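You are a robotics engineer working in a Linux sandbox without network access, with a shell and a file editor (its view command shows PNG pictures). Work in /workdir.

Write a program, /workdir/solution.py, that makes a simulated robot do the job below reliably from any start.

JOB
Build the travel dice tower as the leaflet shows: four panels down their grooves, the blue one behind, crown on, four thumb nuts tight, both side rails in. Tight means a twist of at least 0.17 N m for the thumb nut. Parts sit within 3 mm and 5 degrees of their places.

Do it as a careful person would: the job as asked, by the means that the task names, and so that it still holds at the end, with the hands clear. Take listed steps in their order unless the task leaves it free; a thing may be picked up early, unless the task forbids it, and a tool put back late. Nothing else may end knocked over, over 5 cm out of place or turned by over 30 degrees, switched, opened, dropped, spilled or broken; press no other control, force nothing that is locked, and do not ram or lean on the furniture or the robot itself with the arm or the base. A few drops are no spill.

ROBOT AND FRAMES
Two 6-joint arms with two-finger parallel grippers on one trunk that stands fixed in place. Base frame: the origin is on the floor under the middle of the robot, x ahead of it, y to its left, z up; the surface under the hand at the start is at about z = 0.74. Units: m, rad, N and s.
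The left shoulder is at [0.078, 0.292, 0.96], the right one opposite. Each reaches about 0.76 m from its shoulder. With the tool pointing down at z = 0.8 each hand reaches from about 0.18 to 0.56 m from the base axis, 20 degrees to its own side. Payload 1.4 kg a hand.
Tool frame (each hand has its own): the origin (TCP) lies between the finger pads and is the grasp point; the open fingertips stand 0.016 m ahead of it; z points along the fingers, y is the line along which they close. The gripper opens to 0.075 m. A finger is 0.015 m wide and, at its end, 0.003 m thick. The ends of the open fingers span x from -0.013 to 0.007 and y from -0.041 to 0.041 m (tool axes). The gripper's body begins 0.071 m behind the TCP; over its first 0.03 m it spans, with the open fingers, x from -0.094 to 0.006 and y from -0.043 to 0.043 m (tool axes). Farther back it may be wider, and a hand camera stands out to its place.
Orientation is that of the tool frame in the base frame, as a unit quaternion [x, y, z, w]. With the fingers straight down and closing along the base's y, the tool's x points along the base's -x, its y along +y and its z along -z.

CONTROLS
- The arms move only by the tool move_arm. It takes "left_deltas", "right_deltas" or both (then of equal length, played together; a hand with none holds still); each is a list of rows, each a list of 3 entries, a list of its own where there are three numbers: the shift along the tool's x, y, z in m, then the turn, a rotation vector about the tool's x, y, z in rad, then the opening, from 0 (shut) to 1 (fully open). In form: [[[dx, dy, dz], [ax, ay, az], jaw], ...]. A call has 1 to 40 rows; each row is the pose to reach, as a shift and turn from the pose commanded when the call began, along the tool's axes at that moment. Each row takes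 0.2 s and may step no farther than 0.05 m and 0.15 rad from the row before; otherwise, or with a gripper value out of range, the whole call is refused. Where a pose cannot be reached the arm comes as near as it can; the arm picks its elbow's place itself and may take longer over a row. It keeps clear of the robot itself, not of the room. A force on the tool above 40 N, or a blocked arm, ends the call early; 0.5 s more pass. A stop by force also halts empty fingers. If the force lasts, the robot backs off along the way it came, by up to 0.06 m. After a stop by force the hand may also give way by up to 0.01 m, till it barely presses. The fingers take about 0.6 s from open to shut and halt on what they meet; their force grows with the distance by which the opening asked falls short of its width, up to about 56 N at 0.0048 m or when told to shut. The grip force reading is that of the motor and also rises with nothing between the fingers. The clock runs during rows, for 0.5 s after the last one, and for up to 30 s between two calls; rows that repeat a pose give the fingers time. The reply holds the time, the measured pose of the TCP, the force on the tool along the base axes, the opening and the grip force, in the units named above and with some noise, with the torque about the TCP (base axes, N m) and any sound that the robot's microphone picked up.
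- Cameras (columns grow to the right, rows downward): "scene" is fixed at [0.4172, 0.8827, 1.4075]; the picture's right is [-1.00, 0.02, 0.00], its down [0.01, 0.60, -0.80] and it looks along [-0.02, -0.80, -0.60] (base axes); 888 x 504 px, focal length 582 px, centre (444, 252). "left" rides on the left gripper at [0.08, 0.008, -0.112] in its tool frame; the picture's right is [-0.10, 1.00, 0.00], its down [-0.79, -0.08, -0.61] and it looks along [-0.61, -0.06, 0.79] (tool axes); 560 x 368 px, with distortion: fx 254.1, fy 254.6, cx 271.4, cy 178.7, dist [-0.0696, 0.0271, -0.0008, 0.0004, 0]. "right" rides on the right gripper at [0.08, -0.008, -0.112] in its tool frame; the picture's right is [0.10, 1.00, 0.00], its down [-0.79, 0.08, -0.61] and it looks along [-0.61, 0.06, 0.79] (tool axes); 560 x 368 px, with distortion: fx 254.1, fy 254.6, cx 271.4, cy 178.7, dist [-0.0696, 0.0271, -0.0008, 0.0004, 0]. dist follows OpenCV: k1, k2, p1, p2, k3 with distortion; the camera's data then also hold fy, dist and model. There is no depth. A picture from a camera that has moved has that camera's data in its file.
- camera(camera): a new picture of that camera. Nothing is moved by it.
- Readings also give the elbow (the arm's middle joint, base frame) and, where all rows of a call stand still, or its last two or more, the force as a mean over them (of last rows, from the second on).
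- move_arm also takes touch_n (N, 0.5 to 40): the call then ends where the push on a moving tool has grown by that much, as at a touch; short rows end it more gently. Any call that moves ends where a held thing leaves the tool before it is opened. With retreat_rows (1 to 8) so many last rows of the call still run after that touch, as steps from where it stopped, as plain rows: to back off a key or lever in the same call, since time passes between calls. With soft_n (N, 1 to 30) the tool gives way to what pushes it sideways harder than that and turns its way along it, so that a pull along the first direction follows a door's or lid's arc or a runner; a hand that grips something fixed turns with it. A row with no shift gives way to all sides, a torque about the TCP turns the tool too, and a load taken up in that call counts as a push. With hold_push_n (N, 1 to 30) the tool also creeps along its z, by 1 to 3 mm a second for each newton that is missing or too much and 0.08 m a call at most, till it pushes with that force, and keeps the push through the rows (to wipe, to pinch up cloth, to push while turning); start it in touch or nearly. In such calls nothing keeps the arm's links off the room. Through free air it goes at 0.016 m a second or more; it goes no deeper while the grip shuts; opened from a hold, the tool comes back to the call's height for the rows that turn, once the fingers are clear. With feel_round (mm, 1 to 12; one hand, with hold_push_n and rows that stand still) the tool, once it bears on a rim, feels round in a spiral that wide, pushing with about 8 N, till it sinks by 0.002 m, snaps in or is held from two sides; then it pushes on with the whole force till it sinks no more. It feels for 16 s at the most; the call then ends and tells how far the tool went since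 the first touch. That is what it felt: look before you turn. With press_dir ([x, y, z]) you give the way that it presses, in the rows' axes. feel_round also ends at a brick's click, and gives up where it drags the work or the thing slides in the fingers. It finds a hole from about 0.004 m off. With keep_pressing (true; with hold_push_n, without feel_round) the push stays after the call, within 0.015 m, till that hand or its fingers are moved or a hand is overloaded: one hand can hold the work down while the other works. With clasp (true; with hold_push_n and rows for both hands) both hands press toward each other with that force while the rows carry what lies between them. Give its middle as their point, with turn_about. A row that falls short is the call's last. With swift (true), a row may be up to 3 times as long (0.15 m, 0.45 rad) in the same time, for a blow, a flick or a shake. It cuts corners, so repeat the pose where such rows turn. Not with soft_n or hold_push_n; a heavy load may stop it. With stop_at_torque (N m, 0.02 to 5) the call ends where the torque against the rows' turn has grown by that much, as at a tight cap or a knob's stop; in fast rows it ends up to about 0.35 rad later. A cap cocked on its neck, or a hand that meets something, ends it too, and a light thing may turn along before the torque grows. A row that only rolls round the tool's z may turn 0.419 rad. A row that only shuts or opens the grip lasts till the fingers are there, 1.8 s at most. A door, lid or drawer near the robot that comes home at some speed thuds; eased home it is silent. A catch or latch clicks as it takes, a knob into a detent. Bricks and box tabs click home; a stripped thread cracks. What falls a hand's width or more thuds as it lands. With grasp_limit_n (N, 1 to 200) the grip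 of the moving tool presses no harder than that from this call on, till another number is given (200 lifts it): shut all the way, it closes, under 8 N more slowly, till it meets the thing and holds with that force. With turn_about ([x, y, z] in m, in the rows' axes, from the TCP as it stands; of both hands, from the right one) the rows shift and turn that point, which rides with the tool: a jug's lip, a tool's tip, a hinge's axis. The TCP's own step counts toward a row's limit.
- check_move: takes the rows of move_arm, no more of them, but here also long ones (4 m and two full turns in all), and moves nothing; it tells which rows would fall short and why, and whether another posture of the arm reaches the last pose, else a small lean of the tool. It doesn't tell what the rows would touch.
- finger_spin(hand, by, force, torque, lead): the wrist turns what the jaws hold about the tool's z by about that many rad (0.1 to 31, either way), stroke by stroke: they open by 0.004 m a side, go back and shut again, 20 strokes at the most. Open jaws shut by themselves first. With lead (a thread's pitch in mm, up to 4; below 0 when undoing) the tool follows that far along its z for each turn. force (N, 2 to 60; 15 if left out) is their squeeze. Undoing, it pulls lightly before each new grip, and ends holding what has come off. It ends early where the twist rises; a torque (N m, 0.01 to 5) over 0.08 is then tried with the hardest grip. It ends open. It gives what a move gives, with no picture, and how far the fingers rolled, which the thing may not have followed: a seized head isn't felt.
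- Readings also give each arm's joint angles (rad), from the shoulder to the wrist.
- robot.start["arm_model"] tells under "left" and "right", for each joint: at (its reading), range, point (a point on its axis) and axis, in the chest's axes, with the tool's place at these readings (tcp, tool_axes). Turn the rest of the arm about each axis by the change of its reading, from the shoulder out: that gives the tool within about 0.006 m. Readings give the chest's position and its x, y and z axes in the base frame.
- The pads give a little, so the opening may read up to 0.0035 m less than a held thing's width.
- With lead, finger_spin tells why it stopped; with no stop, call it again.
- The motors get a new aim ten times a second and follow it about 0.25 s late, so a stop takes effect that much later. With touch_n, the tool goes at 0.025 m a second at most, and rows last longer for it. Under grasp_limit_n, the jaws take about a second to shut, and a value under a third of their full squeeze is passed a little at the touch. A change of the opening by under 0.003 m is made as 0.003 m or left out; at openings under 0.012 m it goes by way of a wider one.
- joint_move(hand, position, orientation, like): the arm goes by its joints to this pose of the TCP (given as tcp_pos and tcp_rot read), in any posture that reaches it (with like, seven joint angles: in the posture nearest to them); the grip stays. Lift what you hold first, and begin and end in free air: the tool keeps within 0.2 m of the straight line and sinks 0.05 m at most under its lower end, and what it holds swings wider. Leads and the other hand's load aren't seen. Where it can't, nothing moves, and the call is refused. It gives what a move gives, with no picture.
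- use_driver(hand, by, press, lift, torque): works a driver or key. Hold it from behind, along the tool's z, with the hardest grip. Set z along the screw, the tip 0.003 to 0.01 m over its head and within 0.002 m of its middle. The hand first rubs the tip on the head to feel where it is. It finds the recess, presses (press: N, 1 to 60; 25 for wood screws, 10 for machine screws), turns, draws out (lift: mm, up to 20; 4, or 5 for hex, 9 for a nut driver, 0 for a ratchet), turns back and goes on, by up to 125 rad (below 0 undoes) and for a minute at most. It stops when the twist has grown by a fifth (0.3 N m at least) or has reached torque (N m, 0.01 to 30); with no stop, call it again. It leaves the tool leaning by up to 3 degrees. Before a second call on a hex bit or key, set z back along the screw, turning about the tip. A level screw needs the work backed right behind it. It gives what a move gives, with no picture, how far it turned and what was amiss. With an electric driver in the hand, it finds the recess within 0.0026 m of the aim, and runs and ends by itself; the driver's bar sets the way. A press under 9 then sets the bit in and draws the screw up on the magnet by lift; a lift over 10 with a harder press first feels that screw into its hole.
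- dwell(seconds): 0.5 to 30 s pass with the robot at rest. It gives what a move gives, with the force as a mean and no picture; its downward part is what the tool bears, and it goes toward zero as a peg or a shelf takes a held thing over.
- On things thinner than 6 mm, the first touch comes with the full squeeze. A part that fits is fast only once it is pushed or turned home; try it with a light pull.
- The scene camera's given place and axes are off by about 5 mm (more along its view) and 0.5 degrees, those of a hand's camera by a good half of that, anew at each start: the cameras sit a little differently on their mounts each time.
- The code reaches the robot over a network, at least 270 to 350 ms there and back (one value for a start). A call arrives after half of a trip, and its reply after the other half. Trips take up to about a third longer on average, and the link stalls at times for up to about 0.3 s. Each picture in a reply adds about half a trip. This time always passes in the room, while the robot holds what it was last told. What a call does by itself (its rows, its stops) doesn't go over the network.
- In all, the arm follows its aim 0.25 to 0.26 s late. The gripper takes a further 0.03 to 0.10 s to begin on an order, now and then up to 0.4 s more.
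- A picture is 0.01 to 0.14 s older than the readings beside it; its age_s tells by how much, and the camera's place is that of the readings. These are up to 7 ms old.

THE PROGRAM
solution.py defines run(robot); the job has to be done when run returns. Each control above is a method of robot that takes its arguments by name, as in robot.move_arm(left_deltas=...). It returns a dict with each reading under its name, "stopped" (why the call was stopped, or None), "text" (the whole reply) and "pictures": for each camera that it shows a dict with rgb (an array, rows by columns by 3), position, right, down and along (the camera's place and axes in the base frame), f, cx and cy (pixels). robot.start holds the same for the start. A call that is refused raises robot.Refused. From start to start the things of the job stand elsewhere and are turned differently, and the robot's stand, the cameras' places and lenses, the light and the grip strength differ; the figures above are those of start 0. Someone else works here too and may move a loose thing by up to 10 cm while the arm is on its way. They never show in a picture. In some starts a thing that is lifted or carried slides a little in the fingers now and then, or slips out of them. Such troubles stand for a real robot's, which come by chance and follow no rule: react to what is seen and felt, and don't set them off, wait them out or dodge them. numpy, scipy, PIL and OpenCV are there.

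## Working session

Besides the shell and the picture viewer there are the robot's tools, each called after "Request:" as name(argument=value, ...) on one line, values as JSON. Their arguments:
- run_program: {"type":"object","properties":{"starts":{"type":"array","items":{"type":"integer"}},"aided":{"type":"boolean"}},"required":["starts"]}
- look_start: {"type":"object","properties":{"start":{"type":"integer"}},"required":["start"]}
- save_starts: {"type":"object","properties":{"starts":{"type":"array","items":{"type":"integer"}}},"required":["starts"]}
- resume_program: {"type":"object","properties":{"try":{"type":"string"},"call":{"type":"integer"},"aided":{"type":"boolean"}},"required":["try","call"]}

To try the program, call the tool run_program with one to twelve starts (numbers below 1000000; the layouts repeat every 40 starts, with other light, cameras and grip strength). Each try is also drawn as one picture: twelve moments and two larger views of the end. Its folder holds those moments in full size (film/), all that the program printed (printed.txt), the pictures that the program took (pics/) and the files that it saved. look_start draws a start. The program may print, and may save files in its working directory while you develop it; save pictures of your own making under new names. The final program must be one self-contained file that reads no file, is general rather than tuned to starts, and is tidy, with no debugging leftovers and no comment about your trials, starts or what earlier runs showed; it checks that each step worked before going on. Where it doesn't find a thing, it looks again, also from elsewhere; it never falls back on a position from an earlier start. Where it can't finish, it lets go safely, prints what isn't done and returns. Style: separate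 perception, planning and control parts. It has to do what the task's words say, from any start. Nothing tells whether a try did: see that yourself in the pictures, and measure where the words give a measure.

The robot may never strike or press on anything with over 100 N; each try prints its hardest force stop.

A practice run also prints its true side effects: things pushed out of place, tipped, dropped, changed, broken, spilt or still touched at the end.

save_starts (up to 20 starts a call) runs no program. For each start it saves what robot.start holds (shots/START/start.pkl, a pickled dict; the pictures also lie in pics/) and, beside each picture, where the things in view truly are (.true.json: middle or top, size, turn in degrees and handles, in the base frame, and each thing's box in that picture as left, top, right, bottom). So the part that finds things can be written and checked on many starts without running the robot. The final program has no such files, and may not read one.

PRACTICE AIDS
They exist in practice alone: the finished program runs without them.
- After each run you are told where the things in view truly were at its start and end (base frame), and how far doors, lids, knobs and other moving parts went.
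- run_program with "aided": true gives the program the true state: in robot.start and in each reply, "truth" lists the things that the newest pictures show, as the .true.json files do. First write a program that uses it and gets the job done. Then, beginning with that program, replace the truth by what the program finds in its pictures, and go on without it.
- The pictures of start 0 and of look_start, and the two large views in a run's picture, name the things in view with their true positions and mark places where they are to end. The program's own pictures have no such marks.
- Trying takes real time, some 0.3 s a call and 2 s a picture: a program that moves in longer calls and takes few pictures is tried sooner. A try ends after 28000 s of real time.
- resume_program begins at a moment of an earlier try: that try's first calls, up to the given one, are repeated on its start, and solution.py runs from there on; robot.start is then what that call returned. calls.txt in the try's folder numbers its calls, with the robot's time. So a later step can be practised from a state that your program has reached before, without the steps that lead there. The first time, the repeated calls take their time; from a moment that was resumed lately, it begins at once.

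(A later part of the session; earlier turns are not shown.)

```bash
cd /workdir && cat src/10_geometry.py src/20_arm.py src/30_shapes.py
```

```text
"""Builds the travel dice tower with two soft arms and their hand cameras.

Geometry    poses, the arms' kinematics and the shapes of the parts
Perception  fits those shapes to pictures and learns the arms' errors from them
Planning    chooses the frame's place, grips, view points and free paths
Control     moves the arms
The job     the leaflet's steps, each checked before the next
"""
import itertools
import math

import cv2
import numpy as np
from scipy.sparse.csgraph import dijkstra
from scipy.spatial.transform import Rotation

# ======================================================================
# Geometry
# ======================================================================

MM = 0.001
TABLE = 0.74


def rot(v):
    return cv2.Rodrigues(np.asarray(v, float))[0]


def rotvec(R):
    v = np.array([R[2, 1] - R[1, 2], R[0, 2] - R[2, 0], R[1, 0] - R[0, 1]]) / 2
    sine, cosine = np.linalg.norm(v), (np.trace(R) - 1) / 2
    if cosine < -0.99:
        return cv2.Rodrigues(np.ascontiguousarray(R))[0].ravel()
    return v * (math.atan2(sine, cosine) / sine if sine > 1e-9 else 1.0)


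def pose(R=None, p=(0, 0, 0)):
    T = np.eye(4)
    if R is not None:
        T[:3, :3] = R
    T[:3, 3] = p
    return T


def shift(x=0.0, y=0.0, z=0.0):
    """A translation; arrays give a stack of them."""
    x, y, z = np.broadcast_arrays(x, y, z)
    T = np.tile(np.eye(4), x.shape + (1, 1))
    T[..., 0, 3], T[..., 1, 3], T[..., 2, 3] = x, y, z
    return T


def turn(axis, angle):
    """A turn about 'x', 'y' or 'z'; an array of angles gives a stack of them."""
    i, j = {'x': (1, 2), 'y': (2, 0), 'z': (0, 1)}[axis]
    T = np.tile(np.eye(4), np.shape(angle) + (1, 1))
    T[..., i, i] = T[..., j, j] = np.cos(angle)
    T[..., j, i] = np.sin(angle)
    T[..., i, j] = -np.sin(angle)
    return T


def flat(x, y, z, yaw):
    return shift(x, y, z) @ turn('z', yaw)


def yaw_of(T):
    return math.atan2(T[1, 0], T[0, 0])


def tilt_of(T):
    return math.acos(np.clip(T[2, 2], -1, 1))


def inv(T):
    out = np.zeros_like(T)
    out[..., :3, :3] = np.swapaxes(T[..., :3, :3], -1, -2)
    out[..., :3, 3] = -(out[..., :3, :3] @ T[..., :3, 3:])[..., 0]
    out[..., 3, 3] = 1
    return out


def apply(T, P):
    """Points (n, 3) moved by a pose or by a stack of poses."""
    P = np.asarray(P, float)
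    return P @ np.swapaxes(T[..., :3, :3], -1, -2) + (T[..., None, :3, 3] if P.ndim > 1 else T[..., :3, 3])


def twist(x):
    return pose(rot(x[3:]), x[:3])


def untwist(T):
    return np.r_[T[:3, 3], rotvec(T[:3, :3])]


def adjoint(T):
    R = T[:3, :3]
    return np.block([[R, np.cross(T[:3, 3], R.T).T], [np.zeros((3, 3)), R]])


def apart(A, B):
    """Distance and angle between two poses."""
    d = untwist(inv(A) @ B)
    return np.linalg.norm(d[:3]), np.linalg.norm(d[3:])


def between(A, B, count):
    """Poses on the straight way from A (left out) to B."""
    d = untwist(inv(A) @ B)
    return [A @ twist(d * k / count) for k in range(1, count + 1)]


def through(poses, step, angle):
    """Poses along straight ways from the first of these to the last, no farther apart than told."""
    way = []
    for A, B in zip(poses, poses[1:]):
        way += between(A, B, max(1, math.ceil(np.max(apart(A, B) / np.array([step, angle])))))
    return way


def wrap(angle, period=2 * math.pi):
    return (angle + period / 2) % period - period / 2


def ramp(x, low, high):
    return np.clip((x - low) / (high - low), 0, 1)


def lattice(*axes):
    return np.column_stack([a.ravel() for a in np.meshgrid(*axes, indexing='ij')]).astype(float)


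# ---------------------------------------------------------------------- arms

SIDE = {'left': 1.0, 'right': -1.0}
OTHER = {'left': 'right', 'right': 'left'}
OPENING = 0.075
JOINT_RANGE = np.array([[-2.583, 3.019], [-1.536, 2.059], [0.035, 3.054],
                        [-1.536, 1.536], [0.035, 3.107], [-2.059, 2.059]])
JOINT_AXIS = 'zyyyxz'
UPPER_ARM, FOREARM, STRAIGHT_ELBOW = 0.264, math.hypot(0.245, 0.06), math.atan2(0.06, 0.245)
DOWN = np.diag([-1.0, 1.0, -1.0, 1.0])
FLANGE = shift(-0.044, 0, -0.1663) @ DOWN
# link, mass and its middle in that link
MASSES = [(1, 1.5, (0, 0, 0.13)), (2, 1.0, (0.12, 0, 0.05)), (3, 0.45, (0, 0, -0.05)),
          (4, 0.4, (-0.02, 0, -0.01)), (5, 0.75, (-0.045, 0, -0.07))]


def joint_signs(hand):
    s = SIDE[hand]
    return np.array([-s, 1, 1, 1, s, s])


def shoulder(hand):
    return shift(0.06, 0.3 * SIDE[hand], 0.96)


def links(hand, q, base=None):
    """The six links' poses and the tool's, for one set of joint angles or a stack."""
    a = (np.asarray(q) - [0, 0, math.pi / 2, math.pi / 2, math.pi / 2, 0]) * joint_signs(hand)
    steps = [(0, 0, 0), (0.02, 0, 0), (0, 0, 0.264), (0.245, 0, 0.06), (0, 0, -0.074), (0, 0, 0)]
    T, out = shoulder(hand) if base is None else base, []
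    for k, step in enumerate(steps):
        T = T @ pose(None, step) @ turn(JOINT_AXIS[k], a[..., k])
        out.append(T)
    return out + [T @ FLANGE]


def joint_axes(hand, chain):
    return [s * T[..., :3, 'xyz'.index(axis)] for T, axis, s in zip(chain, JOINT_AXIS, joint_signs(hand))]


def gravity_torques(hand, q):
    chain = links(hand, q)
    axes = joint_axes(hand, chain)
    torque = np.zeros(np.shape(q))
    for link, mass, middle in MASSES:
        p = apply(chain[link], middle)
        for j in range(1, link + 1):
            d = p - chain[j][..., :3, 3]
            torque[..., j] += 9.81 * mass * (d[..., 0] * axes[j][..., 1] - d[..., 1] * axes[j][..., 0])
    return torque


def slack_of(q):
    """How much farther the arm could go (m) before it is stretched out or a joint is at its end."""
    span = np.sqrt(UPPER_ARM ** 2 + FOREARM ** 2 + 2 * UPPER_ARM * FOREARM * np.cos(q[..., 2] - STRAIGHT_ELBOW))
    room = np.minimum(q - JOINT_RANGE[:, 0], JOINT_RANGE[:, 1] - q).min(-1)
    return np.minimum(UPPER_ARM + FOREARM - span, 0.15 * room)


def solve_joints(hand, T):
    """Joint angles for tool poses, and the reach that is left over (m; below 0: out of reach)."""
    s = SIDE[hand]
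    w = (T @ inv(FLANGE))[..., :3, 3] - shoulder(hand)[:3, 3]
    swing = np.arctan2(w[..., 1], w[..., 0])
    M = turn('z', -swing) @ T @ DOWN
    pitch = np.arctan2(M[..., 0, 2], M[..., 2, 2])
    lean = np.arcsin(np.clip(-M[..., 1, 2], -1, 1))
    roll = np.arctan2(M[..., 1, 0], M[..., 1, 1])
    r = np.hypot(w[..., 0], w[..., 1]) - 0.02 + 0.074 * np.sin(pitch)
    h = w[..., 2] + 0.074 * np.cos(pitch)
    bend = np.arccos(np.clip((r * r + h * h - UPPER_ARM ** 2 - FOREARM ** 2) / (2 * UPPER_ARM * FOREARM), -1, 1))
    lift = np.arctan2(r, h) - np.arctan2(FOREARM * np.sin(bend), UPPER_ARM + FOREARM * np.cos(bend))
    elbow = bend + STRAIGHT_ELBOW
    q = np.stack([-s * swing, lift, elbow, pitch - lift - elbow + math.pi, math.pi / 2 + s * lean, s * roll], -1)
    return q, np.minimum(UPPER_ARM + FOREARM - np.hypot(r, h), slack_of(q))


def hand_down(yaw, pitch):
    """A tool pointing down; with pitch > 0 its wrist leans toward its camera's side."""
    return turn('z', yaw) @ DOWN @ turn('y', -np.asarray(pitch))


def hand_balls(opening):
    """Balls (x, y, z, radius in the tool frame) that cover the gripper and its camera."""
    balls = []
    for s in (-1, 1):
        for x, out, z, r in [(1, 2, 13, 3), (-7, 2, 12, 3), (2, 3, 3, 4), (-10, 3, 3, 4), (0, 5, -12, 6),
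                             (-17, 5, -12, 6), (0, 8, -32, 9), (-28, 8, -32, 9), (-2, 14, -55, 14), (-48, 12, -55, 13)]:
            balls.append((x, s * (opening / MM / 2 + out), z, r))
        balls += [(x, s * 27, -90, 21) for x in (-12, -44, -76)] + [(-87, s * y, -78, 11) for y in (12, 36)]
    balls += [(-12, 0, -90, 21), (-76, 0, -90, 21), (-44, 0, -125, 42), (-44, 0, -170, 42),
              (30, 0, -125, 16), (88, 0, -122, 33)]
    return np.array(balls) * MM


def arm_balls(chain, tool_balls):
    """Middles and radii of balls over the whole arm, for a stack of link poses."""
    middles = [apply(chain[1], [(0, 0, z) for z in (0.16, 0.21, 0.264)]),
               apply(chain[2], [(x, 0, 0.06) for x in (0.06, 0.12, 0.18, 0.245)]),
               apply(chain[3], [(0.03, 0, -0.074), (-0.03, 0, -0.074)]),
               apply(chain[6], tool_balls[:, :3])]
    return np.concatenate(middles, -2), np.r_[np.full(9, 0.045), tool_balls[:, 3]]


# ---------------------------------------------------------------------- shapes

def box(x, y, z, T=None):
    """A box from its spans in mm, as (pose of its middle, half sizes)."""
    low, high = np.sort(np.array([x, y, z], float) * MM).T
    middle = pose(None, (low + high) / 2)
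    return (middle if T is None else T @ middle), (high - low) / 2


class Solid:
    """A union of boxes."""

    def __init__(self, boxes):
        self.boxes = list(boxes)
        self.into = inv(np.array([b[0] for b in self.boxes]).reshape(-1, 4, 4))
        self.half = np.array([b[1] for b in self.boxes]).reshape(-1, 1, 3)

    def placed(self, T):
        return [(T @ middle, half) for middle, half in self.boxes]

    def distance(self, P):
        d = np.abs(apply(self.into, P.reshape(-1, 3))) - self.half
        d = np.linalg.norm(np.maximum(d, 0), axis=2) + np.minimum(d.max(2), 0)
        return d.min(0, initial=1.0).reshape(P.shape[:-1])

    def hides(self, eye, P):
        origin = apply(self.into, eye[None])
        way = apply(self.into, P) - origin
        way[np.abs(way) < 1e-9] = 1e-9
        half = self.half - 0.05 * MM
        a, b = (-half - origin) / way, (half - origin) / way
        enter, leave = np.minimum(a, b).max(2), np.maximum(a, b).min(2)
        end = 1 - 0.4 * MM / np.linalg.norm(P - eye, axis=1)
        return ((enter < leave) & (enter < end) & (leave > 0)).any(0)


class Shape(Solid):
    """A solid with what a camera sees of it: points on its edges, and patches of known colour.

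    Lines, rings and rods are in mm. `core` boxes hide things but show no edges of their own.
    """

    def __init__(self, boxes=(), core=(), lines=(), rings=(), rods=(), patches=(), step=3.0):
        super().__init__(list(boxes) + list(core))
        self.step, self.rods = step * MM, np.array(rods, float) * MM
        self.patches = [(colour, np.asarray(P, float) * MM, gain) for colour, P, gain in patches]
        edges = [self._box_edge(T, half, axis, u, v) for T, half in boxes
                 for axis in range(3) for u in (-1, 1) for v in (-1, 1)]
        for line in lines:
            line = np.array(line, float) * MM
            edges += [self._line(a, b) for a, b in zip(line, line[1:])]
        for x, y, z, radius in rings:
            t = np.linspace(0, 2 * math.pi, max(10, int(6 * radius / step)), endpoint=False)
            edges.append((np.column_stack([x + radius * np.cos(t), y + radius * np.sin(t), z + 0 * t]) * MM,
                          np.column_stack([-np.sin(t), np.cos(t), 0 * t])))
        self.points, self.tangents = (np.vstack(a) for a in zip(*edges))
        self.corners = lattice(*zip(self.points.min(0), self.points.max(0)))
        self.middle = self.corners.mean(0)
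        self.extent = self.corners[-1] - self.middle
        self.radius = np.linalg.norm(self.extent)

    def _line(self, a, b):
        length = np.linalg.norm(b - a)
        n = max(2, int(length / self.step))
        return a + np.outer((np.arange(n) + 0.5) / n, b - a), np.tile((b - a) / length, (n, 1))

    def _box_edge(self, T, half, axis, u, v):
        """One edge of a box, without the stretches where another box goes on flush."""
        i, j = (axis + 1) % 3, (axis + 2) % 3
        U, V, along = u * T[:3, i], v * T[:3, j], T[:3, axis] * half[axis]
        middle = T[:3, 3] + U * half[i] + V * half[j]
        P, D = self._line(middle - along, middle + along)
        beside, above, across = (self.distance(P + 0.2 * MM * d) < 0 for d in (U - V, V - U, U + V))
        real = ~(beside | above | across) | ((beside ^ above) & across)
        return P[real], D[real]

    def edges(self, eye):
        """Edge points and their directions, with the rods' outlines as seen from the eye."""
        P, D = [self.points], [self.tangents]
        for x, y, radius, low, high in self.rods:
            toward = math.atan2(eye[1] - y, eye[0] - x)
            graze = math.acos(min(1, radius / max(math.hypot(eye[0] - x, eye[1] - y), 1e-6)))
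            for a in (toward - graze, toward + graze):
                u, v = x + radius * math.cos(a), y + radius * math.sin(a)
                points, tangents = self._line(np.array([u, v, low]), np.array([u, v, high]))
                P.append(points)
                D.append(tangents)
        return np.vstack(P), np.vstack(D)


# The kit's measures in mm. Every part has its origin under its middle; the frame's x points to the felt.
TOWER_X, POST, POST_TOP, STUD_TOP, BASE_TOP, PANEL_TOP = -54.4, 45.0, 152.5, 172.5, 16.5, 152.0
SLOT_X, SLOT_Y, SLOT_FLOOR = 53.0, 45.1, 11.0
PANEL_HALF, CROWN_HALF, CROWN_HEIGHT, CROWN_HOLE = 39.5, 59.0, 12.0, 31.0
NUT_RADIUS, NUT_HEIGHT, RAIL_HALF, RAIL_HEIGHT, TRAY_FLOOR = 11.55, 15.0, 48.0, 30.0, 6.0
STUDS = [(TOWER_X + u * POST, v * POST) for u in (-1, 1) for v in (-1, 1)]
PANELS = ('yellow', 'red', 'blue', 'clear')
NUTS = ('nut 1', 'nut 2', 'nut 3', 'nut 4')
RAILS = ('rail 1', 'rail 2')
PANEL_HEIGHT = {'yellow': 102.0, 'red': 134.0, 'blue': 134.0, 'clear': 134.0}
PANEL_RAMP = {'yellow': 44.2, 'red': 107.5}


def mm_pose(x, y, z, degrees=0):
    return flat(x * MM, y * MM, z * MM, math.radians(degrees))


IN_STAND = {'yellow': mm_pose(-58, -30, 8) @ turn('x', 0.035), 'red': mm_pose(58, 55, 8) @ turn('x', 0.035),
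            'blue': mm_pose(-58, 55, 8), 'clear': mm_pose(58, -30, 8)}
PANEL_SEAT = {'yellow': mm_pose(TOWER_X + POST, 0, PANEL_TOP - 102, -90),
              'red': mm_pose(TOWER_X - POST, 0, PANEL_TOP - 134, 90),
              'blue': mm_pose(TOWER_X, POST, PANEL_TOP - 134),
              'clear': mm_pose(TOWER_X, -POST, PANEL_TOP - 134, 180)}
CROWN_SEAT = mm_pose(TOWER_X, 0, POST_TOP)
NUT_SEATS = [mm_pose(x, y, POST_TOP + CROWN_HEIGHT) for x, y in STUDS]
RAIL_SEATS = [mm_pose(SLOT_X, s * SLOT_Y, SLOT_FLOOR) for s in (-1, 1)]


def span(low, high, count):
    return np.linspace(low, high, count)


def frame_shape():
    top = (SLOT_FLOOR, BASE_TOP)
    boxes = [box((-120, 120), (-68.1, 68.1), (0, SLOT_FLOOR)), box((-120, 4.5), (-68.1, 68.1), top),
             box((101.5, 120), (-68.1, 68.1), top), box((4.5, 101.5), (-39.6, 39.6), top),
             box((4.5, 101.5), (50.7, 68.1), top), box((4.5, 101.5), (-50.7, -68.1), top),
             box((105.1, 114.8), (-49.8, 49.8), (BASE_TOP, 39.8)),
             box((-85, 0), (-33.3, 33.3), (-4, 0), mm_pose(-14.2, 0, 18.0) @ turn('y', 0.33))]
    for u, v in itertools.product((-1, 1), repeat=2):
        post = mm_pose(TOWER_X + u * POST, v * POST, 0)
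        for x, y, z in [((-5, 10), (-5, 10), POST_TOP), ((-10, -5), (3, 10), POST_TOP),
                        ((3, 10), (-10, -5), POST_TOP), ((-10, -3), (-10, -3), POST_TOP)] + [((-3, 3), (-10, -5), 50)] * (u > 0):
            boxes.append(box(u * np.array(x), v * np.array(y), (BASE_TOP, z), post))
    felt = [(105.1, -38.1, 18.5), (-6.8, -38.1, 18.5), (-6.8, 38.1, 18.5), (105.1, 38.1, 18.5)]
    posts = np.vstack([lattice([x - 10.5, x + 10.5], [y + 5 * np.sign(y)], span(40, 150, 3)) for x, y in STUDS])
    studs = [box((x - 2.1, x + 2.1), (y - 2.1, y + 2.1), (POST_TOP, STUD_TOP - 1)) for x, y in STUDS]
    return Shape(boxes, core=studs, lines=[felt], rings=[(x, y, STUD_TOP, 1.6) for x, y in STUDS],
                 rods=[(x, y, 3.05, POST_TOP + 2, STUD_TOP - 3) for x, y in STUDS],
                 patches=[('green', lattice(span(5, 98, 6), span(-31, 31, 5), [19]), 0.5),
                          ('green', lattice(span(5, 115, 6), [-52, 52], [19]), -0.3),
                          ('wood', posts, 0.05)])


def panel_boxes(name, T=None):
    T = np.eye(4) if T is None else T
    boxes = [box((-PANEL_HALF, PANEL_HALF), (-2.5, 2.5), (0, PANEL_HEIGHT[name]), T)]
    if name in PANEL_RAMP:
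        boxes.append(box((-33, 33), (-53, 1), (-3.5, 0), T @ mm_pose(0, -2.5, PANEL_RAMP[name]) @ turn('x', 0.418)))
    return boxes


def panel_faces(name):
    return lattice(span(-33, 33, 5), [0], span(25, PANEL_HEIGHT[name] - 4, 6))


def panel_shape(name):
    return Shape(panel_boxes(name), patches=[(name, panel_faces(name), 0.3)] * (name != 'clear'), step=2.5)


def stand_shape(filled=()):
    """The stand; while it is looked for, with the coloured panels that it holds."""
    boxes, patches = [box((-115, 115), (-85, 85), (0, 26))], []
    for name in filled:
        boxes += panel_boxes(name, IN_STAND[name])
        patches.append((name, apply(IN_STAND[name], panel_faces(name) * MM) / MM, 0.25))
    slots = [apply(IN_STAND[name], np.array([(-40.5, y, 18), (40.5, y, 18)]) * MM) / MM
             for name in PANELS for y in (-3.2, 3.2)]
    return Shape(boxes, lines=slots, patches=patches)


def tray_shape():
    wall = (TRAY_FLOOR, 13)
    boxes = [box((-140, 140), (-107.5, 107.5), (0, TRAY_FLOOR))]
    for s in (-1, 1):
        boxes += [box((s * 140, s * 134), (-107.5, 107.5), wall), box((-134, 134), (s * 107.5, s * 101.5), wall)]

    def rim(x, y, z):
        return np.vstack([lattice(span(-x, x, 7), [-y, y], [z]), lattice([-x, x], span(-y, y, 6), [z])])
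    return Shape(boxes, patches=[('wood', rim(124, 91, 6.5), -0.4), ('plain', rim(152, 120, 0.5), -0.4)], step=4)


def crown_shape():
    o, i, z = CROWN_HALF, CROWN_HOLE, (0, CROWN_HEIGHT)
    boxes = [box((s * o, s * i), (-o, o), z) for s in (-1, 1)] + [box((-i, i), (s * o, s * i), z) for s in (-1, 1)]
    top = lattice(span(-52, 52, 8), span(-52, 52, 8), [CROWN_HEIGHT - 2])
    return Shape(boxes, rings=[(u * POST, v * POST, CROWN_HEIGHT, 3.4) for u in (-1, 1) for v in (-1, 1)],
                 patches=[('brown', top[np.abs(top[:, :2]).max(1) > 35], 0.2)], step=2.5)


def nut_shape():
    core = [box((-10.9, 10.9), (-2.9, 2.9), (3.3, NUT_HEIGHT - 0.1), turn('z', k * math.pi / 6)) for k in range(6)]
    core += [box((-6.2, 6.2), (-2.6, 2.6), (0.1, 3.3), turn('z', k * math.pi / 4)) for k in range(4)]
    t = np.arange(8) * math.pi / 4

    def ring(radius, z):
        return np.column_stack([radius * np.cos(t), radius * np.sin(t), np.full(8, z)])
    return Shape(core=core, rings=[(0, 0, NUT_HEIGHT, NUT_RADIUS), (0, 0, NUT_HEIGHT, 3.1), (0, 0, 3.2, NUT_RADIUS), (0, 0, 0, 7)],
                 rods=[(0, 0, NUT_RADIUS, 4, NUT_HEIGHT - 1)], step=1.5,
                 patches=[('brass', np.vstack([ring(7, 13), ring(7, 8)]), 0.6), ('brass', ring(22, 0), -0.2)])


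def rail_shape():
    faces = lattice(span(-44, 44, 6), [0], [10, 18, 26])
    return Shape([box((-RAIL_HALF, RAIL_HALF), (-5, 5), (0, RAIL_HEIGHT))], step=2, patches=[('brown', faces, 0.4)])


def finger_shape():
    """The outline of the fully open fingers as the hand's own camera sees it."""
    lines = [[(-14.7, 37.5, 5), (-37.55, 37.5, -30)], [(4.89, 38.37, 16), (4.89, 39.57, 16)],
             [(4.89, 41.57, 11), (6, 44.35, -10), (6, 47.22, -18), (8, 53.42, -38)]]
    return Shape(lines=[np.array(line) * (1, s, 1) for line in lines for s in (-1, 1)], step=1)


def gripper_boxes(opening, T):
    """Boxes that hide what lies behind a gripper from the other hand's camera."""
    half = opening / MM / 2
    boxes = [box((-96, 10), (-48, 48), (-68, -210), T), box((10, 115), (-25, 25), (-92, -150), T)]
    for s in (-1, 1):
        for x, out, z in [((-14, 7), 6, (0, 17)), ((-26, 7), 10, (-16, 0)), ((-42, 9), 18, (-38, -16)), ((-60, 11), 30, (-68, -38))]:
            boxes.append(box(x, (s * (half - 0.5), s * (half + out)), z, T))
    return boxes


def gripper_hulls(opening):
    """Corners of convex pieces that cover the gripper in its own camera's picture."""
    tip = [(5, 0, 16), (5, 4, 16), (-10, 0, 13), (-15, 0, 5), (6, 8, -12), (-26, 0, -12)]
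    root = [(6, 8, -12), (-26, 0, -12), (-55, 0, -56), (10, 0, -64), (10, 30, -64), (8, 17, -38)]
    fingers = [(np.array(piece) + (0, opening / MM / 2, 0)) * (1, s, 1) for piece in (tip, root) for s in (-1, 1)]
    return [P * MM for P in fingers + [lattice([-94, -30, 12], [-60, 0, 60], [-62, -100])]]
```

```bash
cd /workdir && cat src/40_vision.py src/70_control.py
```

```text
# ======================================================================
# Perception
# ======================================================================

COLOURS = {  # from the logarithms of red, green and blue, with the fingers taken as grey
    'green': lambda r, g, b: ramp(g - r, 0.2, 0.4) * ramp(g - b, 0.0, 0.12),
    'blue': lambda r, g, b: ramp(b - r, 0.15, 0.4) * ramp(b - g, 0.1, 0.25),
    'red': lambda r, g, b: ramp(r - g, 0.25, 0.5) * ramp(b - g, -0.22, -0.08),
    'yellow': lambda r, g, b: ramp(1.9 * g - b - 0.9 * r, 0.25, 0.5) * ramp(r - g, -0.1, 0.05),
    'brass': lambda r, g, b: ramp(1.9 * g - b - 0.9 * r, 0.3, 0.55) * ramp(g - b, 0.45, 0.7) * ramp(r - g, -0.1, 0.05),
    'wood': lambda r, g, b: ramp(r - b, 0.24, 0.4) * ramp(r - g, 0.07, 0.14),
    'brown': lambda r, g, b: ramp(r - g, 0.06, 0.13),
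    'plain': lambda r, g, b: 1 - COLOURS['wood'](r, g, b),
}


class View:
    """A hand camera's picture, with its lens and the part of it that the gripper leaves free."""

    def __init__(self, hand, picture):
        self.hand, self.rgb = hand, np.asarray(picture['rgb'], np.float32) / 255
        self.height, self.width = self.rgb.shape[:2]
        self.focal = np.array([picture['f'], picture.get('fy', picture['f'])], float)
        self.centre = np.array([picture['cx'], picture['cy']], float) - 0.5
        self.dist = np.array(picture.get('dist', np.zeros(5)), float)
        u, _, vt = np.linalg.svd(np.column_stack([picture['right'], picture['down'], picture['along']]))
        self.read_pose = pose(u @ vt, picture['position'])
        self.rgb *= 0.42 / max(float(np.median(self.rgb[:self.height // 2])), 0.02)
        self.tone = np.sqrt(self.rgb)
        self.free = np.ones((self.height, self.width), np.uint8)
        self.white = np.zeros(3, np.float32)
        self.cache = {}

    def mask_gripper(self, tool, opening):
        """Leaves out the gripper (tool: its pose in the camera) and takes its grey as white."""
        covered = np.zeros_like(self.free)
        for P in gripper_hulls(opening):
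            uv = np.clip(self.project(apply(tool, P)), -2000, 2000)
            cv2.fillConvexPoly(covered, cv2.convexHull(np.rint(uv).astype(np.int32)), 1)
        self.free = 1 - cv2.dilate(covered, np.ones((5, 5), np.uint8))
        logs = np.log(self.rgb[cv2.erode(covered, np.ones((15, 15), np.uint8)) > 0] + 0.02)
        self.white = np.median(logs - logs.mean(1, keepdims=True), 0)
        self.cache = {}

    def project(self, P):
        depth = np.maximum(P[..., 2], 1e-3)
        x, y = P[..., 0] / depth, P[..., 1] / depth
        k1, k2, p1, p2, k3 = self.dist
        r2 = np.minimum(x * x + y * y, 4.0)
        g = 1 + r2 * (k1 + r2 * (k2 + r2 * k3))
        return np.stack([x * g + 2 * p1 * x * y + p2 * (r2 + 2 * x * x),
                         y * g + p1 * (r2 + 2 * y * y) + 2 * p2 * x * y], -1) * self.focal + self.centre

    def sample(self, image, uv, layer=None):
        """The image's values at these pixels; 0 off the picture and on the gripper."""
        u, v = np.rint(uv[..., 0]), np.rint(uv[..., 1])
        inside = (u > 2) & (u < self.width - 3) & (v > 2) & (v < self.height - 3)
        u, v = np.where(inside, u, 0).astype(int), np.where(inside, v, 0).astype(int)
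        return (image[v, u] if layer is None else image[layer, v, u]) * (inside & (self.free[v, u] > 0))

    def shows(self, P):
        """Whether points (in the camera) fall on the free part of the picture."""
        return (self.sample(self.free, self.project(P)) > 0) & (P[..., 2] > 0.02)

    def colour(self, name):
        if name not in self.cache:
            logs = np.log(cv2.GaussianBlur(self.rgb, (0, 0), 0.8) + 0.02) - self.white
            self.cache[name] = COLOURS[name](*cv2.split(logs))
        return self.cache[name]

    def edge_layers(self, blur):
        """How much edge there is near each pixel, for each of twelve directions."""
        if 'edges' not in self.cache:
            tone = cv2.GaussianBlur(self.tone, (0, 0), 0.8)
            grey = tone.mean(2, keepdims=True)
            tone = np.concatenate([grey * 3 ** 0.5, 2 * (tone - grey)], 2)
            gx, gy = cv2.Sobel(tone, -1, 1, 0, scale=0.125), cv2.Sobel(tone, -1, 0, 1, scale=0.125)
            a, b = (gx * gx - gy * gy).sum(2), 2 * (gx * gy).sum(2)
            power, angle = np.hypot(a, b), np.arctan2(b, a)
            power = power / (power + 0.045 ** 2) * self.free
            self.cache['edges'] = [power * np.exp(3 * (np.cos(angle - k * math.pi / 6) - 1)) for k in range(12)]
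        if blur not in self.cache:
            wide = int(4 * blur + 6) | 1
            self.cache[blur] = np.stack([cv2.GaussianBlur(e, (0, 0), blur) - cv2.blur(cv2.blur(e, (wide, wide)), (wide, wide))
                                         for e in self.cache['edges']]) * np.float32(1.5 + blur)
        return self.cache[blur]

    def nearest_edges(self, uv, normal, reach):
        """For each point: the offset (px) along its normal to the likeliest edge, and that edge's weight."""
        s = np.arange(-2 * reach - 2, 2 * reach + 3) * 0.5
        along = np.column_stack([normal[:, 1], -normal[:, 0]])
        profile = 0
        for t in (-1.2, 0, 1.2):
            X = (uv[:, None] + s[:, None] * normal[:, None] + t * along[:, None]).astype(np.float32)
            profile = profile + cv2.remap(self.tone, X[..., 0], X[..., 1], cv2.INTER_CUBIC, borderMode=cv2.BORDER_REPLICATE) / 3
        step = profile[:, 2:] - profile[:, :-2]
        grey = step.mean(2, keepdims=True)
        m = np.sqrt(3 * grey[..., 0] ** 2 + 4 * ((step - grey) ** 2).sum(2))
        inner, s = m[:, 1:-1], s[2:-2]
        peak = (inner >= m[:, :-2]) & (inner > m[:, 2:]) & (inner > 0.02)
        rank = np.where(peak, np.sqrt(inner) * np.exp(-0.5 * (s / (0.6 * reach)) ** 2), 0)
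        i, k = np.arange(len(uv)), rank.argmax(1)
        a, b, c = m[i, k], m[i, k + 1], m[i, k + 2]
        offset = s[k] + 0.25 * np.clip((a - c) / np.minimum(a - 2 * b + c, -1e-6), -1, 1)
        return offset, np.where(rank[i, k] > 0, np.minimum(b / 0.1, 1.0), 0)


class Fit:
    """Fits one shape to one view. Poses are the shape's in the camera; `others` may hide it."""

    def __init__(self, view, shape, others, rng):
        self.view, self.shape, self.others, self.rng = view, shape, others, rng

    def unhidden(self, C, P, inner=False):
        """With `inner`, a point inside the shape stands for the surface in front of it."""
        seen = ~self.shape.hides(inv(C)[:3, 3], P) | (inner and self.shape.distance(P) < 0)
        seen[seen] = ~self.others.hides(np.zeros(3), apply(C, P[seen]))
        return seen

    def outline(self, C):
        """The visible edge points with their directions, pixels, normals and weights."""
        P, D = self.shape.edges(inv(C)[:3, 3])
        Pc = apply(C, P)
        uv = self.view.project(Pc)
        tangent = self.view.project(apply(C, P + self.shape.step * D)) - uv
        length = np.linalg.norm(tangent, axis=1)
        seen = self.view.shows(Pc) & (length > 0.3)
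        seen[seen] = self.unhidden(C, P[seen])
        normal = tangent[seen, ::-1] * (-1, 1) / length[seen, None]
        return P[seen], D[seen], uv[seen], normal, np.minimum(1, length[seen] / 2.5)

    def colour_scores(self, C, poses):
        score = np.zeros(len(poses))
        for colour, P, gain in self.shape.patches:
            P = P[self.unhidden(C, P, True)]
            if len(P):
                score += gain * self.view.sample(self.view.colour(colour), self.view.project(apply(poses, P))).mean(1)
        return score

    def scores(self, C, poses, blur, count):
        """How well each pose explains the picture, going by what is visible at the pose C."""
        P, D = self.shape.edges(inv(C)[:3, 3])
        pick = self.rng.permutation(len(P))[:4 * count]
        pick = pick[self.unhidden(C, P[pick])][:count]
        if len(pick) < 8:
            return np.zeros(len(poses))
        uv = self.view.project(apply(poses, P[pick]))
        tangent = self.view.project(apply(poses, P[pick] + MM * D[pick])) - uv
        layer = np.rint(np.arctan2(tangent[..., 0], -tangent[..., 1]) * 12 / math.pi).astype(int) % 12
        weight = np.linalg.norm(tangent, axis=2)
        edges = (self.view.sample(self.view.edge_layers(blur), uv, layer) * weight).sum(1) / (weight.sum(1) + 1e-9)
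        return edges + self.colour_scores(C, poses)

    def search(self, C, cov, blurs, count=200):
        """A cross-entropy search round the pose C, whose twist has this covariance."""
        mean, spread, stiff = np.zeros(6), cov, np.linalg.inv(cov)
        centre = pose(None, self.shape.middle)
        to_centre = adjoint(inv(centre))

        def posed(x):
            return C @ centre @ twist(to_centre @ x) @ inv(centre)
        for blur in blurs:
            X = mean + self.rng.standard_normal((count, 6)) @ np.linalg.cholesky(spread).T
            score = self.scores(posed(mean), np.array([posed(x) for x in X]), blur, 200) - 0.002 * (X @ stiff * X).sum(1)
            best = X[np.argsort(-score)[:count // 10]]
            spread = 0.7 * (best - mean).T @ (best - mean) / len(best) + 0.15 * spread
            mean = best[:len(best) // 2].mean(0)
        return posed(mean)

    def refine(self, C, expected, cov, reaches=(3, 2, 2)):
        """Robust least squares on the edges, from C and held loosely to the expected pose."""
        stiff = 0.1 * np.linalg.inv(cov)
        for reach in reaches:
            P, _, uv, normal, share = self.outline(C)
            if len(P) < 12:
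                return None
            offset, weight = self.view.nearest_edges(uv, normal, reach)
            Pc = apply(C, P)
            G = np.column_stack([((self.view.project(Pc + 1e-5 * C[:3, k]) - uv) * normal).sum(1) for k in range(3)]) / 1e-5
            J, x, home = np.hstack([G, np.cross(P, G)]), np.zeros(6), untwist(inv(C) @ expected)
            for _ in range(6):
                W = share * weight / (1 + ((offset - J @ x) / (0.2 * reach + 0.1)) ** 2) ** 2
                H = J.T @ (J * W[:, None])
                x = np.linalg.solve(H + stiff, J.T @ (W * offset) + stiff @ home)
            C = C @ twist(x)
        rest = offset - J @ x
        matched = share * (np.abs(rest) < 0.7) * ramp(weight, 0.15, 0.4)
        return Sighting(C, H, J.T @ (W * rest), matched.sum() / share.sum(), share.sum(), self.colour_share(C))

    def colour_share(self, C):
        """How much of the shape's own colour shows where it should (1 if that is not in view)."""
        values = []
        for colour, P, gain in self.shape.patches:
            P = apply(C, P[self.unhidden(C, P, True)])
            if gain > 0:
                values += list(self.view.sample(self.view.colour(colour), self.view.project(P[self.view.shows(P)])))
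        return float(np.mean(values)) if len(values) > 2 else 1.0

    def best(self, C, cov, tries=2):
        """The best fit near an expected pose."""
        corners = self.shape.corners[apply(C, self.shape.corners)[:, 2] > 0.03]
        if not len(corners):
            return None
        uv = self.view.project(apply(C, corners))
        moves = [self.view.project(apply(C @ twist(0.01 * x), corners)) - uv for x in np.linalg.cholesky(cov).T]
        doubt = 100 * np.median(np.linalg.norm(moves, axis=(0, 2)))
        blurs = [b for b in (6, 6, 4, 4, 2.5, 2.5, 1.5, 1.5) if b < max(2.6, 0.8 * doubt)]
        starts = [C] + [self.search(C, 1.5 * cov, blurs) for _ in range(tries if doubt > 1.0 else 0)]
        found = [s for s in (self.refine(start, C, cov) for start in starts) if s]
        return max(found, key=Sighting.merit, default=None)


class Sighting:
    """A fitted pose with the edges' information about it and how well the shape matched."""

    def __init__(self, C, information, gradient, matched, size, colour):
        self.C, self.information, self.gradient = C, information, gradient
        self.matched, self.size, self.colour = matched, size, colour

    def merit(self):
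        return self.matched * self.size / (self.size + 10) * (0.5 + 0.5 * self.colour)


# ======================================================================
# Control
# ======================================================================

class Trouble(Exception):
    """A step went wrong in a way that another try may mend."""


HOME = {hand: shift(0.28, 0.4 * SIDE[hand], 1.0) @ hand_down(0, 0.1) for hand in SIDE}


class Arms:
    """Moves the arms to true poses. The joints are soft, so each aim is set off by what the arm lagged before."""

    def __init__(self, robot, world):
        self.robot, self.world, self.read = robot, world, {}
        self._note(robot.start)
        self.aim = dict(self.read)
        self.lag = {hand: np.eye(4) for hand in SIDE}
        self.jaw = {hand: OPENING for hand in SIDE}

    def _note(self, reply, moved=None, detour=0.0):
        self.reply = reply
        for hand in SIDE:
            self.read[hand] = pose(Rotation.from_quat(reply[hand + '_tcp_rot']).as_matrix(), reply[hand + '_tcp_pos'])
            self.world.note_joints(hand, solve_joints(hand, self.read[hand])[0], detour * (hand == moved))
            self.world.opening[hand] = reply[hand + '_grip_width']

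    def picture(self, hand):
        return self.robot.camera(camera=hand)['pictures'][hand]

    def target(self, hand):
        """The true pose that the tool was last sent to."""
        return self.world.chain(hand, solve_joints(hand, self.aim[hand] @ inv(self.lag[hand]))[0])[6]

    def sync(self, hand):
        """Takes the place where the tool has come to rest as the one that it was sent to."""
        self.lag[hand] = inv(self.read[hand]) @ self.aim[hand]

    def _send(self, hand, aims, jaws, detour=0.0, **options):
        for first in range(0, len(aims), 40):
            part = list(zip(aims, jaws))[first:first + 40]
            steps = [untwist(inv(self.aim[hand]) @ aim) for aim, _ in part]
            rows = [[d[:3].tolist(), d[3:].tolist(), float(np.clip(jaw / OPENING, 0, 1))] for d, (_, jaw) in zip(steps, part)]
            try:
                reply = self.robot.move_arm(**{hand + '_deltas': rows}, **options)
            except self.robot.Refused as refusal:
                raise Trouble(f'the {hand} arm refused a move: {refusal}')
            self._note(reply, hand, detour)
            self.aim[hand], self.jaw[hand] = part[-1]
            if reply['stopped'] or 'out of reach' in reply['text']:
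                self.aim[hand], self.lag[hand] = self.read[hand], np.eye(4)
                raise Trouble(f'the {hand} arm stopped: {reply["stopped"] or "out of reach"}')

    def _play(self, hand, q, jaws=None, **options):
        jaws = np.broadcast_to(self.jaw[hand] if jaws is None else jaws, len(q))
        aims, widths, stride = [self.aim[hand]], [], 3 if options.get('swift') else 1
        for aim, jaw in zip(links(hand, q)[6] @ self.lag[hand], jaws):
            rows = through([aims[-1], aim], 0.048 * stride, 0.145 * stride)
            aims, widths = aims + rows, widths + [jaw] * len(rows)
        self._send(hand, aims[1:], widths, np.linalg.norm(q - self.world.q[hand], axis=1).max(), **options)

    def follow(self, hand, poses, jaws=None, **options):
        """Takes the tool through true poses, one in each fifth of a second."""
        q, slack = self.world.joints_for(hand, np.array(poses))
        if slack.min() < -3 * MM:
            raise Trouble(f'the {hand} arm does not reach that far')
        self._play(hand, q, jaws, **options)

    def slide(self, hand, *poses, step=12 * MM, jaw=None):
        """Takes the tool along straight ways."""
        self.follow(hand, through([self.target(hand), *poses], step, min(0.12, 10 * step)), jaw)

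    def settle(self, hand, T, lever=0.0, within=0.8 * MM, rise=7 * MM):
        """Comes down on a pose, again and again until the readings agree with it."""
        for attempt in range(4):
            self.sync(hand)
            self.follow(hand, through([self.target(hand), shift(0, 0, rise) @ T], 10 * MM, 0.1)
                        + [shift(0, 0, rise * k) @ T for k in (1, 0.7, 0.4, 0.15, 0, 0)])
            distance, angle = apart(self.world.pose(hand), T)
            if distance + 0.5 * lever * angle < within * (1 + 0.3 * attempt):
                break
        if distance > 6 * MM:
            raise Trouble(f'the {hand} hand does not get to its place')
        self.sync(hand)

    def travel(self, hand, q, but=(), jaw=None):
        """Goes to these joint readings by a free way; False if there is none."""
        room = Room(self.world, hand, but, max(self.world.opening[hand], jaw or 0))
        nodes = None if room.gaps(q[None])[0] < 0 else find_path(room, self.world.q[hand], q, self.world.rng)
        if nodes is None:
            return False
        rows = []
        for a, b in zip(nodes, nodes[1:]):
            line = joint_line(a, b, 0.02)
            tools = links(hand, line)[6]
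            pace = np.clip(room.gaps(line)[1:] / 0.04, 0.3, 1)[:, None] * (0.036, 0.13)
            time = np.r_[0, np.cumsum((np.array([apart(A, B) for A, B in zip(tools, tools[1:])]) / pace).max(1))]
            ticks = np.linspace(0, time[-1], math.ceil(time[-1]) + 1)[1:]
            rows += list(np.column_stack([np.interp(ticks, time, joint) for joint in line.T])) + [b]
        self.lag[hand] = np.eye(4)
        self._play(hand, np.array(rows + [q]), jaw)
        distance, angle = apart(self.aim[hand], self.read[hand])
        if distance > 0.02 or angle > 0.1:
            self.aim[hand] = self.read[hand]
            raise Trouble(f'the {hand} arm fell short')
        self.aim[hand] = between(self.aim[hand], self.read[hand], 3)[0]
        self.sync(hand)
        return True

    def go(self, hand, q, but=(), jaw=None):
        """As travel; the other hand makes way if it must."""
        if not self.travel(hand, q, but, jaw):
            self.park(OTHER[hand])
            if not self.travel(hand, q, but, jaw):
                raise Trouble(f'the {hand} arm has no free way')

    def park(self, hand):
        q = solve_joints(hand, HOME[hand])[0]
        if np.abs(q - self.world.q[hand]).max() > 0.1 and not self.travel(hand, q):
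            raise Trouble(f'the {hand} arm has no free way home')

    def grip(self, hand, width, **options):
        self._send(hand, [self.aim[hand]] * 2, [width] * 2, **options)
        return self.world.opening[hand]
```

```bash
cd /workdir && cat src/50_world.py
```

```text
def sd6(sideways, up, tilt, yaw):
    """Standard deviations of a pose: two in mm, two in degrees."""
    return np.array([sideways * MM, sideways * MM, up * MM] + [math.radians(a) for a in (tilt, tilt, yaw)])


def sd_in_pads(slide, pitch):
    """The same for a thing between the pads: it slides (mm) and turns (degrees) along them."""
    return np.r_[slide * MM, 0.4 * MM, slide * MM, np.radians([0.6, pitch, 0.6])]


class Thing:
    """A part of the scene. T is its pose in its parent: another thing, a hand or (None) the room."""

    def __init__(self, shape, block, period, opaque):
        self.shape, self.block, self.period, self.opaque = shape, block, period, opaque
        self.merit = 0.35 if not opaque else 0.5 if period else 0.4
        self.parent, self.T = None, None


class World:
    """A Kalman filter over the poses of all things and over what the arms' readings get wrong."""

    PLAY = np.array([2.5, 2.0, 2.0, 2.5, 3.0, 4.0]) * 1e-3
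    ARM_DOUBT = {'base': sd6(5, 5, 0.8, 0.2), 'zero': np.full(6, 0.03), 'play': PLAY, 'sag': np.array([1e-3, 4e-3]),
                 'tool': sd6(0.7, 0.7, 0.15, 0.15), 'mount': np.r_[2 * MM, 2 * MM, 4 * MM, np.full(3, 0.005)]}
    MODEL_DOUBT = np.diag(sd6(0.15, 0.15, 0.06, 0.06) ** 2)

    def __init__(self, start):
        self.rng = np.random.default_rng(0)
        self.x, self.P, self.blocks, self.things = np.zeros(0), np.zeros((0, 0)), {}, {}
        self.q, self.mount, self.opening, self.latest, self.table_edge = {}, {}, {}, {}, None
        for hand in SIDE:
            for name, sd in self.ARM_DOUBT.items():
                self.blocks[hand, name] = self._grow(sd)
            self.x[self.blocks[hand, 'sag']] = 0.5e-3, 10e-3
            self.q[hand] = np.delete(start['arm_model'][hand]['at'], 2)
            self.mount[hand] = inv(links(hand, self.q[hand])[6]) @ View(hand, start['pictures'][hand]).read_pose
            self.opening[hand] = start[hand + '_grip_width']
        self.fingers = finger_shape()
        kinds = [('frame', frame_shape(), 360), ('stand', stand_shape(), 360), ('tray', tray_shape(), 180),
                 ('crown', crown_shape(), 90)]
        kinds += [(name, panel_shape(name), 360 if name in PANEL_RAMP else 180) for name in PANELS]
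        kinds += [(name, nut_shape(), 0) for name in NUTS] + [(name, rail_shape(), 180) for name in RAILS]
        for name, shape, period in kinds:
            self.things[name] = Thing(shape, self._grow(np.ones(6)), math.radians(period), name != 'clear')

    def _grow(self, sd):
        n = len(self.x)
        self.x = np.r_[self.x, np.zeros(len(sd))]
        self.P = np.pad(self.P, (0, len(sd)))
        self.P[n:, n:] = np.diag(sd ** 2)
        return slice(n, len(self.x))

    # -- the arms

    def _value(self, hand, name):
        return self.x[self.blocks[hand, name]]

    def _joint_errors(self, hand, q):
        return (self._value(hand, 'zero') + self._value(hand, 'play')
                + gravity_torques(hand, q) * np.repeat(self._value(hand, 'sag'), 3))

    def chain(self, hand, q):
        """The true poses of the links and the tool at these joint readings."""
        chain = links(hand, q + self._joint_errors(hand, q), shoulder(hand) @ twist(self._value(hand, 'base')))
        return chain[:6] + [chain[6] @ twist(self._value(hand, 'tool'))]

    def joints_for(self, hand, T):
        """The joint readings at which the tool truly has these poses, and the reach left over."""
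        base = shoulder(hand) @ twist(self._value(hand, 'base'))
        q, slack = solve_joints(hand, shoulder(hand) @ inv(base) @ T @ inv(twist(self._value(hand, 'tool'))))
        q = q - self._joint_errors(hand, q - self._value(hand, 'zero'))
        return q, np.minimum(slack, slack_of(q))

    def _arm(self, hand):
        """The true tool pose, and its derivative by the state."""
        chain, torque = self.chain(hand, self.q[hand]), gravity_torques(hand, self.q[hand])
        sag = np.column_stack([torque * (np.arange(6) < 3), torque * (np.arange(6) >= 3)])
        axes = np.array(joint_axes(hand, chain))
        screws = np.hstack([np.cross([T[:3, 3] for T in chain[:6]], axes), axes]).T
        J = np.zeros((6, len(self.x)))
        for name, block in [('base', adjoint(shoulder(hand))), ('zero', screws), ('play', screws),
                            ('sag', screws @ sag), ('tool', adjoint(chain[6]))]:
            J[:, self.blocks[hand, name]] = block
        return chain[6], J

    def camera_in_tool(self, hand):
        return self.mount[hand] @ twist(self._value(hand, 'mount'))

    def note_joints(self, hand, q, detour=0.0):
        """New readings. The play in the joints is forgotten as the arm moves."""
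        way = max(np.linalg.norm(q - self.q[hand]), detour)
        keep = math.exp(-way / 0.6 - 0.1 * min(way / 0.02, 1))
        block = self.blocks[hand, 'play']
        self.x[block] *= keep
        self.P[block] *= keep
        self.P[:, block] *= keep
        self.P[block, block] += np.diag(self.PLAY ** 2) * (1 - keep ** 2)
        self.q[hand] = q

    # -- the things

    def locate(self, name):
        """The pose of a thing or tool in the room, and its derivative (a twist of the room) by the state."""
        if name is None:
            return np.eye(4), np.zeros((6, len(self.x)))
        if name in SIDE:
            return self._arm(name)
        thing = self.things[name]
        T, J = self.locate(thing.parent)
        T = T @ thing.T
        J[:, thing.block] = adjoint(T)
        return T, J

    def pose(self, name):
        return self.locate(name)[0]

    def relative(self, name, to):
        return inv(self.pose(to)) @ self.pose(name)

    def known(self):
        return [name for name, thing in self.things.items() if thing.T is not None]

    def root(self, name):
        """The hand that carries a thing, else None."""
        while name in self.things:
            name = self.things[name].parent
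        return name

    def put(self, name, parent, T, sd):
        """Starts a thing anew at a pose in its parent."""
        thing = self.things[name]
        thing.parent, thing.T = parent, T
        self.P[thing.block], self.P[:, thing.block] = 0, 0
        self.loosen(name, sd)

    def spread(self, name, sd):
        """The covariance for deviations about a thing's middle; for a held thing, about the tool."""
        thing = self.things[name]
        about = adjoint(inv(thing.T) if thing.parent in SIDE else pose(None, thing.shape.middle))
        return about @ np.diag(sd ** 2) @ about.T

    def loosen(self, name, sd):
        block = self.things[name].block
        self.P[block, block] += self.spread(name, sd)

    def hand_over(self, name, parent, sd):
        """Gives a thing a new parent, where it is."""
        self.put(name, parent, self.relative(name, parent), sd)

    def forget(self, name):
        self.things[name].parent = self.things[name].T = None

    def doubt(self, name, to, point):
        """The standard deviation (m) of where a point of one thing lies in another."""
        (T, J), (_, J_to) = self.locate(name), self.locate(to)
        J = (adjoint(inv(T @ pose(None, point))) @ (J - J_to))[:3]
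        return math.sqrt(np.linalg.eigvalsh(J @ self.P @ J.T)[-1])

    # -- pictures

    def view(self, hand, picture):
        view = View(hand, picture)
        self.note_joints(hand, solve_joints(hand, view.read_pose @ inv(self.mount[hand]))[0])
        view.mask_gripper(inv(self.camera_in_tool(hand)), self.opening[hand])
        self.latest[hand] = view
        return view

    def camera(self, hand):
        T, J = self.locate(hand)
        T = T @ self.camera_in_tool(hand)
        J[:, self.blocks[hand, 'mount']] = adjoint(T)
        return T, J

    def expect(self, hand, name):
        """A thing's pose in a hand's camera, its derivative by the state and its covariance."""
        (camera, J_camera), (T, J) = self.camera(hand), self.locate(name)
        J = adjoint(inv(T)) @ (J - J_camera)
        return inv(camera) @ T, J, J @ self.P @ J.T + self.MODEL_DOUBT

    def screens(self, hand, but=(), frame=None):
        """All that can hide things from a hand's camera, as one solid."""
        other, into = OTHER[hand], np.eye(4) if frame is None else inv(frame)
        boxes = gripper_boxes(self.opening[other], into @ self.pose(other))
        for name in self.known():
            if name not in but and self.things[name].opaque:
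                boxes += self.things[name].shape.placed(into @ self.pose(name))
        return Solid(boxes)

    def fitter(self, view, name, shape=None):
        others = self.screens(view.hand, [name], self.camera(view.hand)[0])
        return Fit(view, shape or self.things[name].shape, others, self.rng)

    def sight(self, view, name, extra=None, tries=2):
        """Looks for a thing near where it is expected; `extra` widens the search."""
        C, _, cov = self.expect(view.hand, name)
        return self.fitter(view, name).best(C, cov if extra is None else cov + self.spread(name, extra), tries)

    def _innovation(self, hand, name, sighting):
        C, J, _ = self.expect(hand, name)
        H = sighting.information
        scale = np.linalg.inv(np.eye(6) + H @ self.MODEL_DOUBT)
        pull = scale @ (H @ untwist(inv(C) @ sighting.C) + sighting.gradient)
        return J, scale @ H, pull

    def surprise(self, hand, name, sighting):
        """How far a sighting lies from what was expected (chi square)."""
        J, H, pull = self._innovation(hand, name, sighting)
        gain = np.linalg.solve(np.eye(6) + H @ J @ self.P @ J.T, pull)
        return float(gain @ np.linalg.lstsq(H, pull, rcond=1e-9)[0])

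    def accept(self, hand, name, sighting):
        J, H, pull = self._innovation(hand, name, sighting)
        PJ = self.P @ J.T
        K = PJ @ np.linalg.inv(np.eye(6) + H @ J @ PJ)
        self.x += K @ pull
        self.P -= K @ H @ PJ.T
        self.P = (self.P + self.P.T) / 2
        for name in self.known():
            thing = self.things[name]
            thing.T = thing.T @ twist(self.x[thing.block])
            self.x[thing.block] = 0

    def learn_mount(self, hand, picture):
        """Finds the camera's true place on the hand from the open fingers in its picture."""
        view = View(hand, picture)
        C, block = inv(self.camera_in_tool(hand)), self.blocks[hand, 'mount']
        J = np.zeros((6, len(self.x)))
        J[:, block] = -adjoint(inv(C))
        seen = Fit(view, self.fingers, Solid([]), self.rng).best(C, J @ self.P @ J.T + 4 * self.MODEL_DOUBT, tries=3)
        if seen is None or seen.matched < 0.7:
            return False
        H = 0.5 * seen.information
        PJ = self.P @ J.T
        K = PJ @ np.linalg.inv(np.eye(6) + H @ J @ PJ)
        self.x += K @ (H @ untwist(inv(C) @ seen.C) + 0.5 * seen.gradient)
        self.P -= K @ H @ PJ.T
        return True

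    def recognise(self, view, name, wider=()):
        """Corrects a thing's pose from a view. True: seen. False: missing. None: it can't show."""
        thing = self.things[name]
        if self.fitter(view, name).outline(self.expect(view.hand, name)[0])[4].sum() < (18 if name in NUTS else 25):
            return None
        for extra in (None, *wider):
            seen = self.sight(view, name, extra)
            if seen is None or seen.merit() < thing.merit + 0.08 * (extra is not None):
                continue
            if self.surprise(view.hand, name, seen) > 40:
                if not wider:
                    continue
                self.loosen(name, wider[0] if extra is None else extra)
            if self.surprise(view.hand, name, seen) < 60:
                self.accept(view.hand, name, seen)
                return True
        return False

    def scan(self, view, name, centre, reach, height, shape=None, keep=4):
        """Sightings of a thing that stands upright at that height, anywhere within reach of a point."""
        fit = self.fitter(view, name, shape)
        shape, period = fit.shape, self.things[name].period
        camera, J_camera = self.camera(view.hand)
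        step = np.clip(shape.radius / 8, 5 * MM, 14 * MM)
        offsets = np.arange(-reach, reach + 1e-9, step)
        spots = lattice(centre[0] + offsets, centre[1] + offsets, [height])
        body = np.vstack([shape.middle, (shape.corners + shape.middle) / 2])
        spots = spots[view.shows(apply(inv(camera), spots[:, None] + body)).mean(1) > 0.3]
        spots = spots[self.screens(view.hand, [name]).distance(spots + shape.middle) > 0.5 * shape.extent.min()]
        if not len(spots):
            return []
        places, scores = [], []
        for yaw in np.linspace(0, period, max(1, int(period * shape.radius / step / 1.3)), endpoint=False):
            typical = inv(camera) @ flat(*spots.mean(0), yaw)
            scores.append(Fit(view, shape, Solid([]), self.rng).scores(
                typical, inv(camera) @ flat(*spots.T, yaw), 2.5 if step < 9 * MM else 4, 70))
            places.append(np.column_stack([spots, np.full(len(spots), yaw)]))
        places, scores, found = np.vstack(places), np.concatenate(scores), []
        for _ in range(keep):
            place = places[scores.argmax()]
            scores[(np.linalg.norm(places[:, :2] - place[:2], axis=1) < max(3 * step, 0.025))
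                   & (np.abs(wrap(places[:, 3] - place[3], period or 1)) < 0.35)] = -1
            T = flat(*place)
            J = (adjoint(inv(T)) @ J_camera) * np.array([0, 0, 1, 1, 1, 0])[:, None]
            cov = J @ self.P @ J.T + np.diag(sd6(0.7 * step / MM, 0.5, 0.2, math.degrees(0.7 * step / shape.radius)) ** 2)
            seen = fit.best(inv(camera) @ T, cov)
            if seen and seen.merit() > 0.3:
                found.append(max(seen, fit.best(seen.C, 0.2 * cov) or seen, key=Sighting.merit))
        return sorted(found, key=Sighting.merit, reverse=True)

    def adopt(self, hand, name, sighting, height):
        """Takes a sighting of a thing that stands upright at that height as its first."""
        T = self.camera(hand)[0] @ sighting.C
        self.put(name, None, flat(T[0, 3], T[1, 3], height, yaw_of(T)), sd6(30, 0.3, 0.1, 10))
        self.accept(hand, name, sighting)

    def find_table_edge(self, view, front, y):
        """Follows the wood from the things' front toward the robot, as far as it shows."""
        camera = self.camera(view.hand)[0]
        screens, edge = self.screens(view.hand), front
        for x in np.arange(front, 0.15, -3 * MM):
            P = lattice([x], y + np.linspace(-0.15, 0.15, 30), [TABLE + MM])
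            P = apply(inv(camera), P[~screens.hides(camera[:3, 3], P)])
            P = P[view.shows(P)]
            if len(P) >= 6 and view.sample(view.colour('wood'), view.project(P)).mean() > 0.5:
                edge = x
            elif edge - x > 0.015:
                break
        self.table_edge = min(edge, self.table_edge or edge)
```

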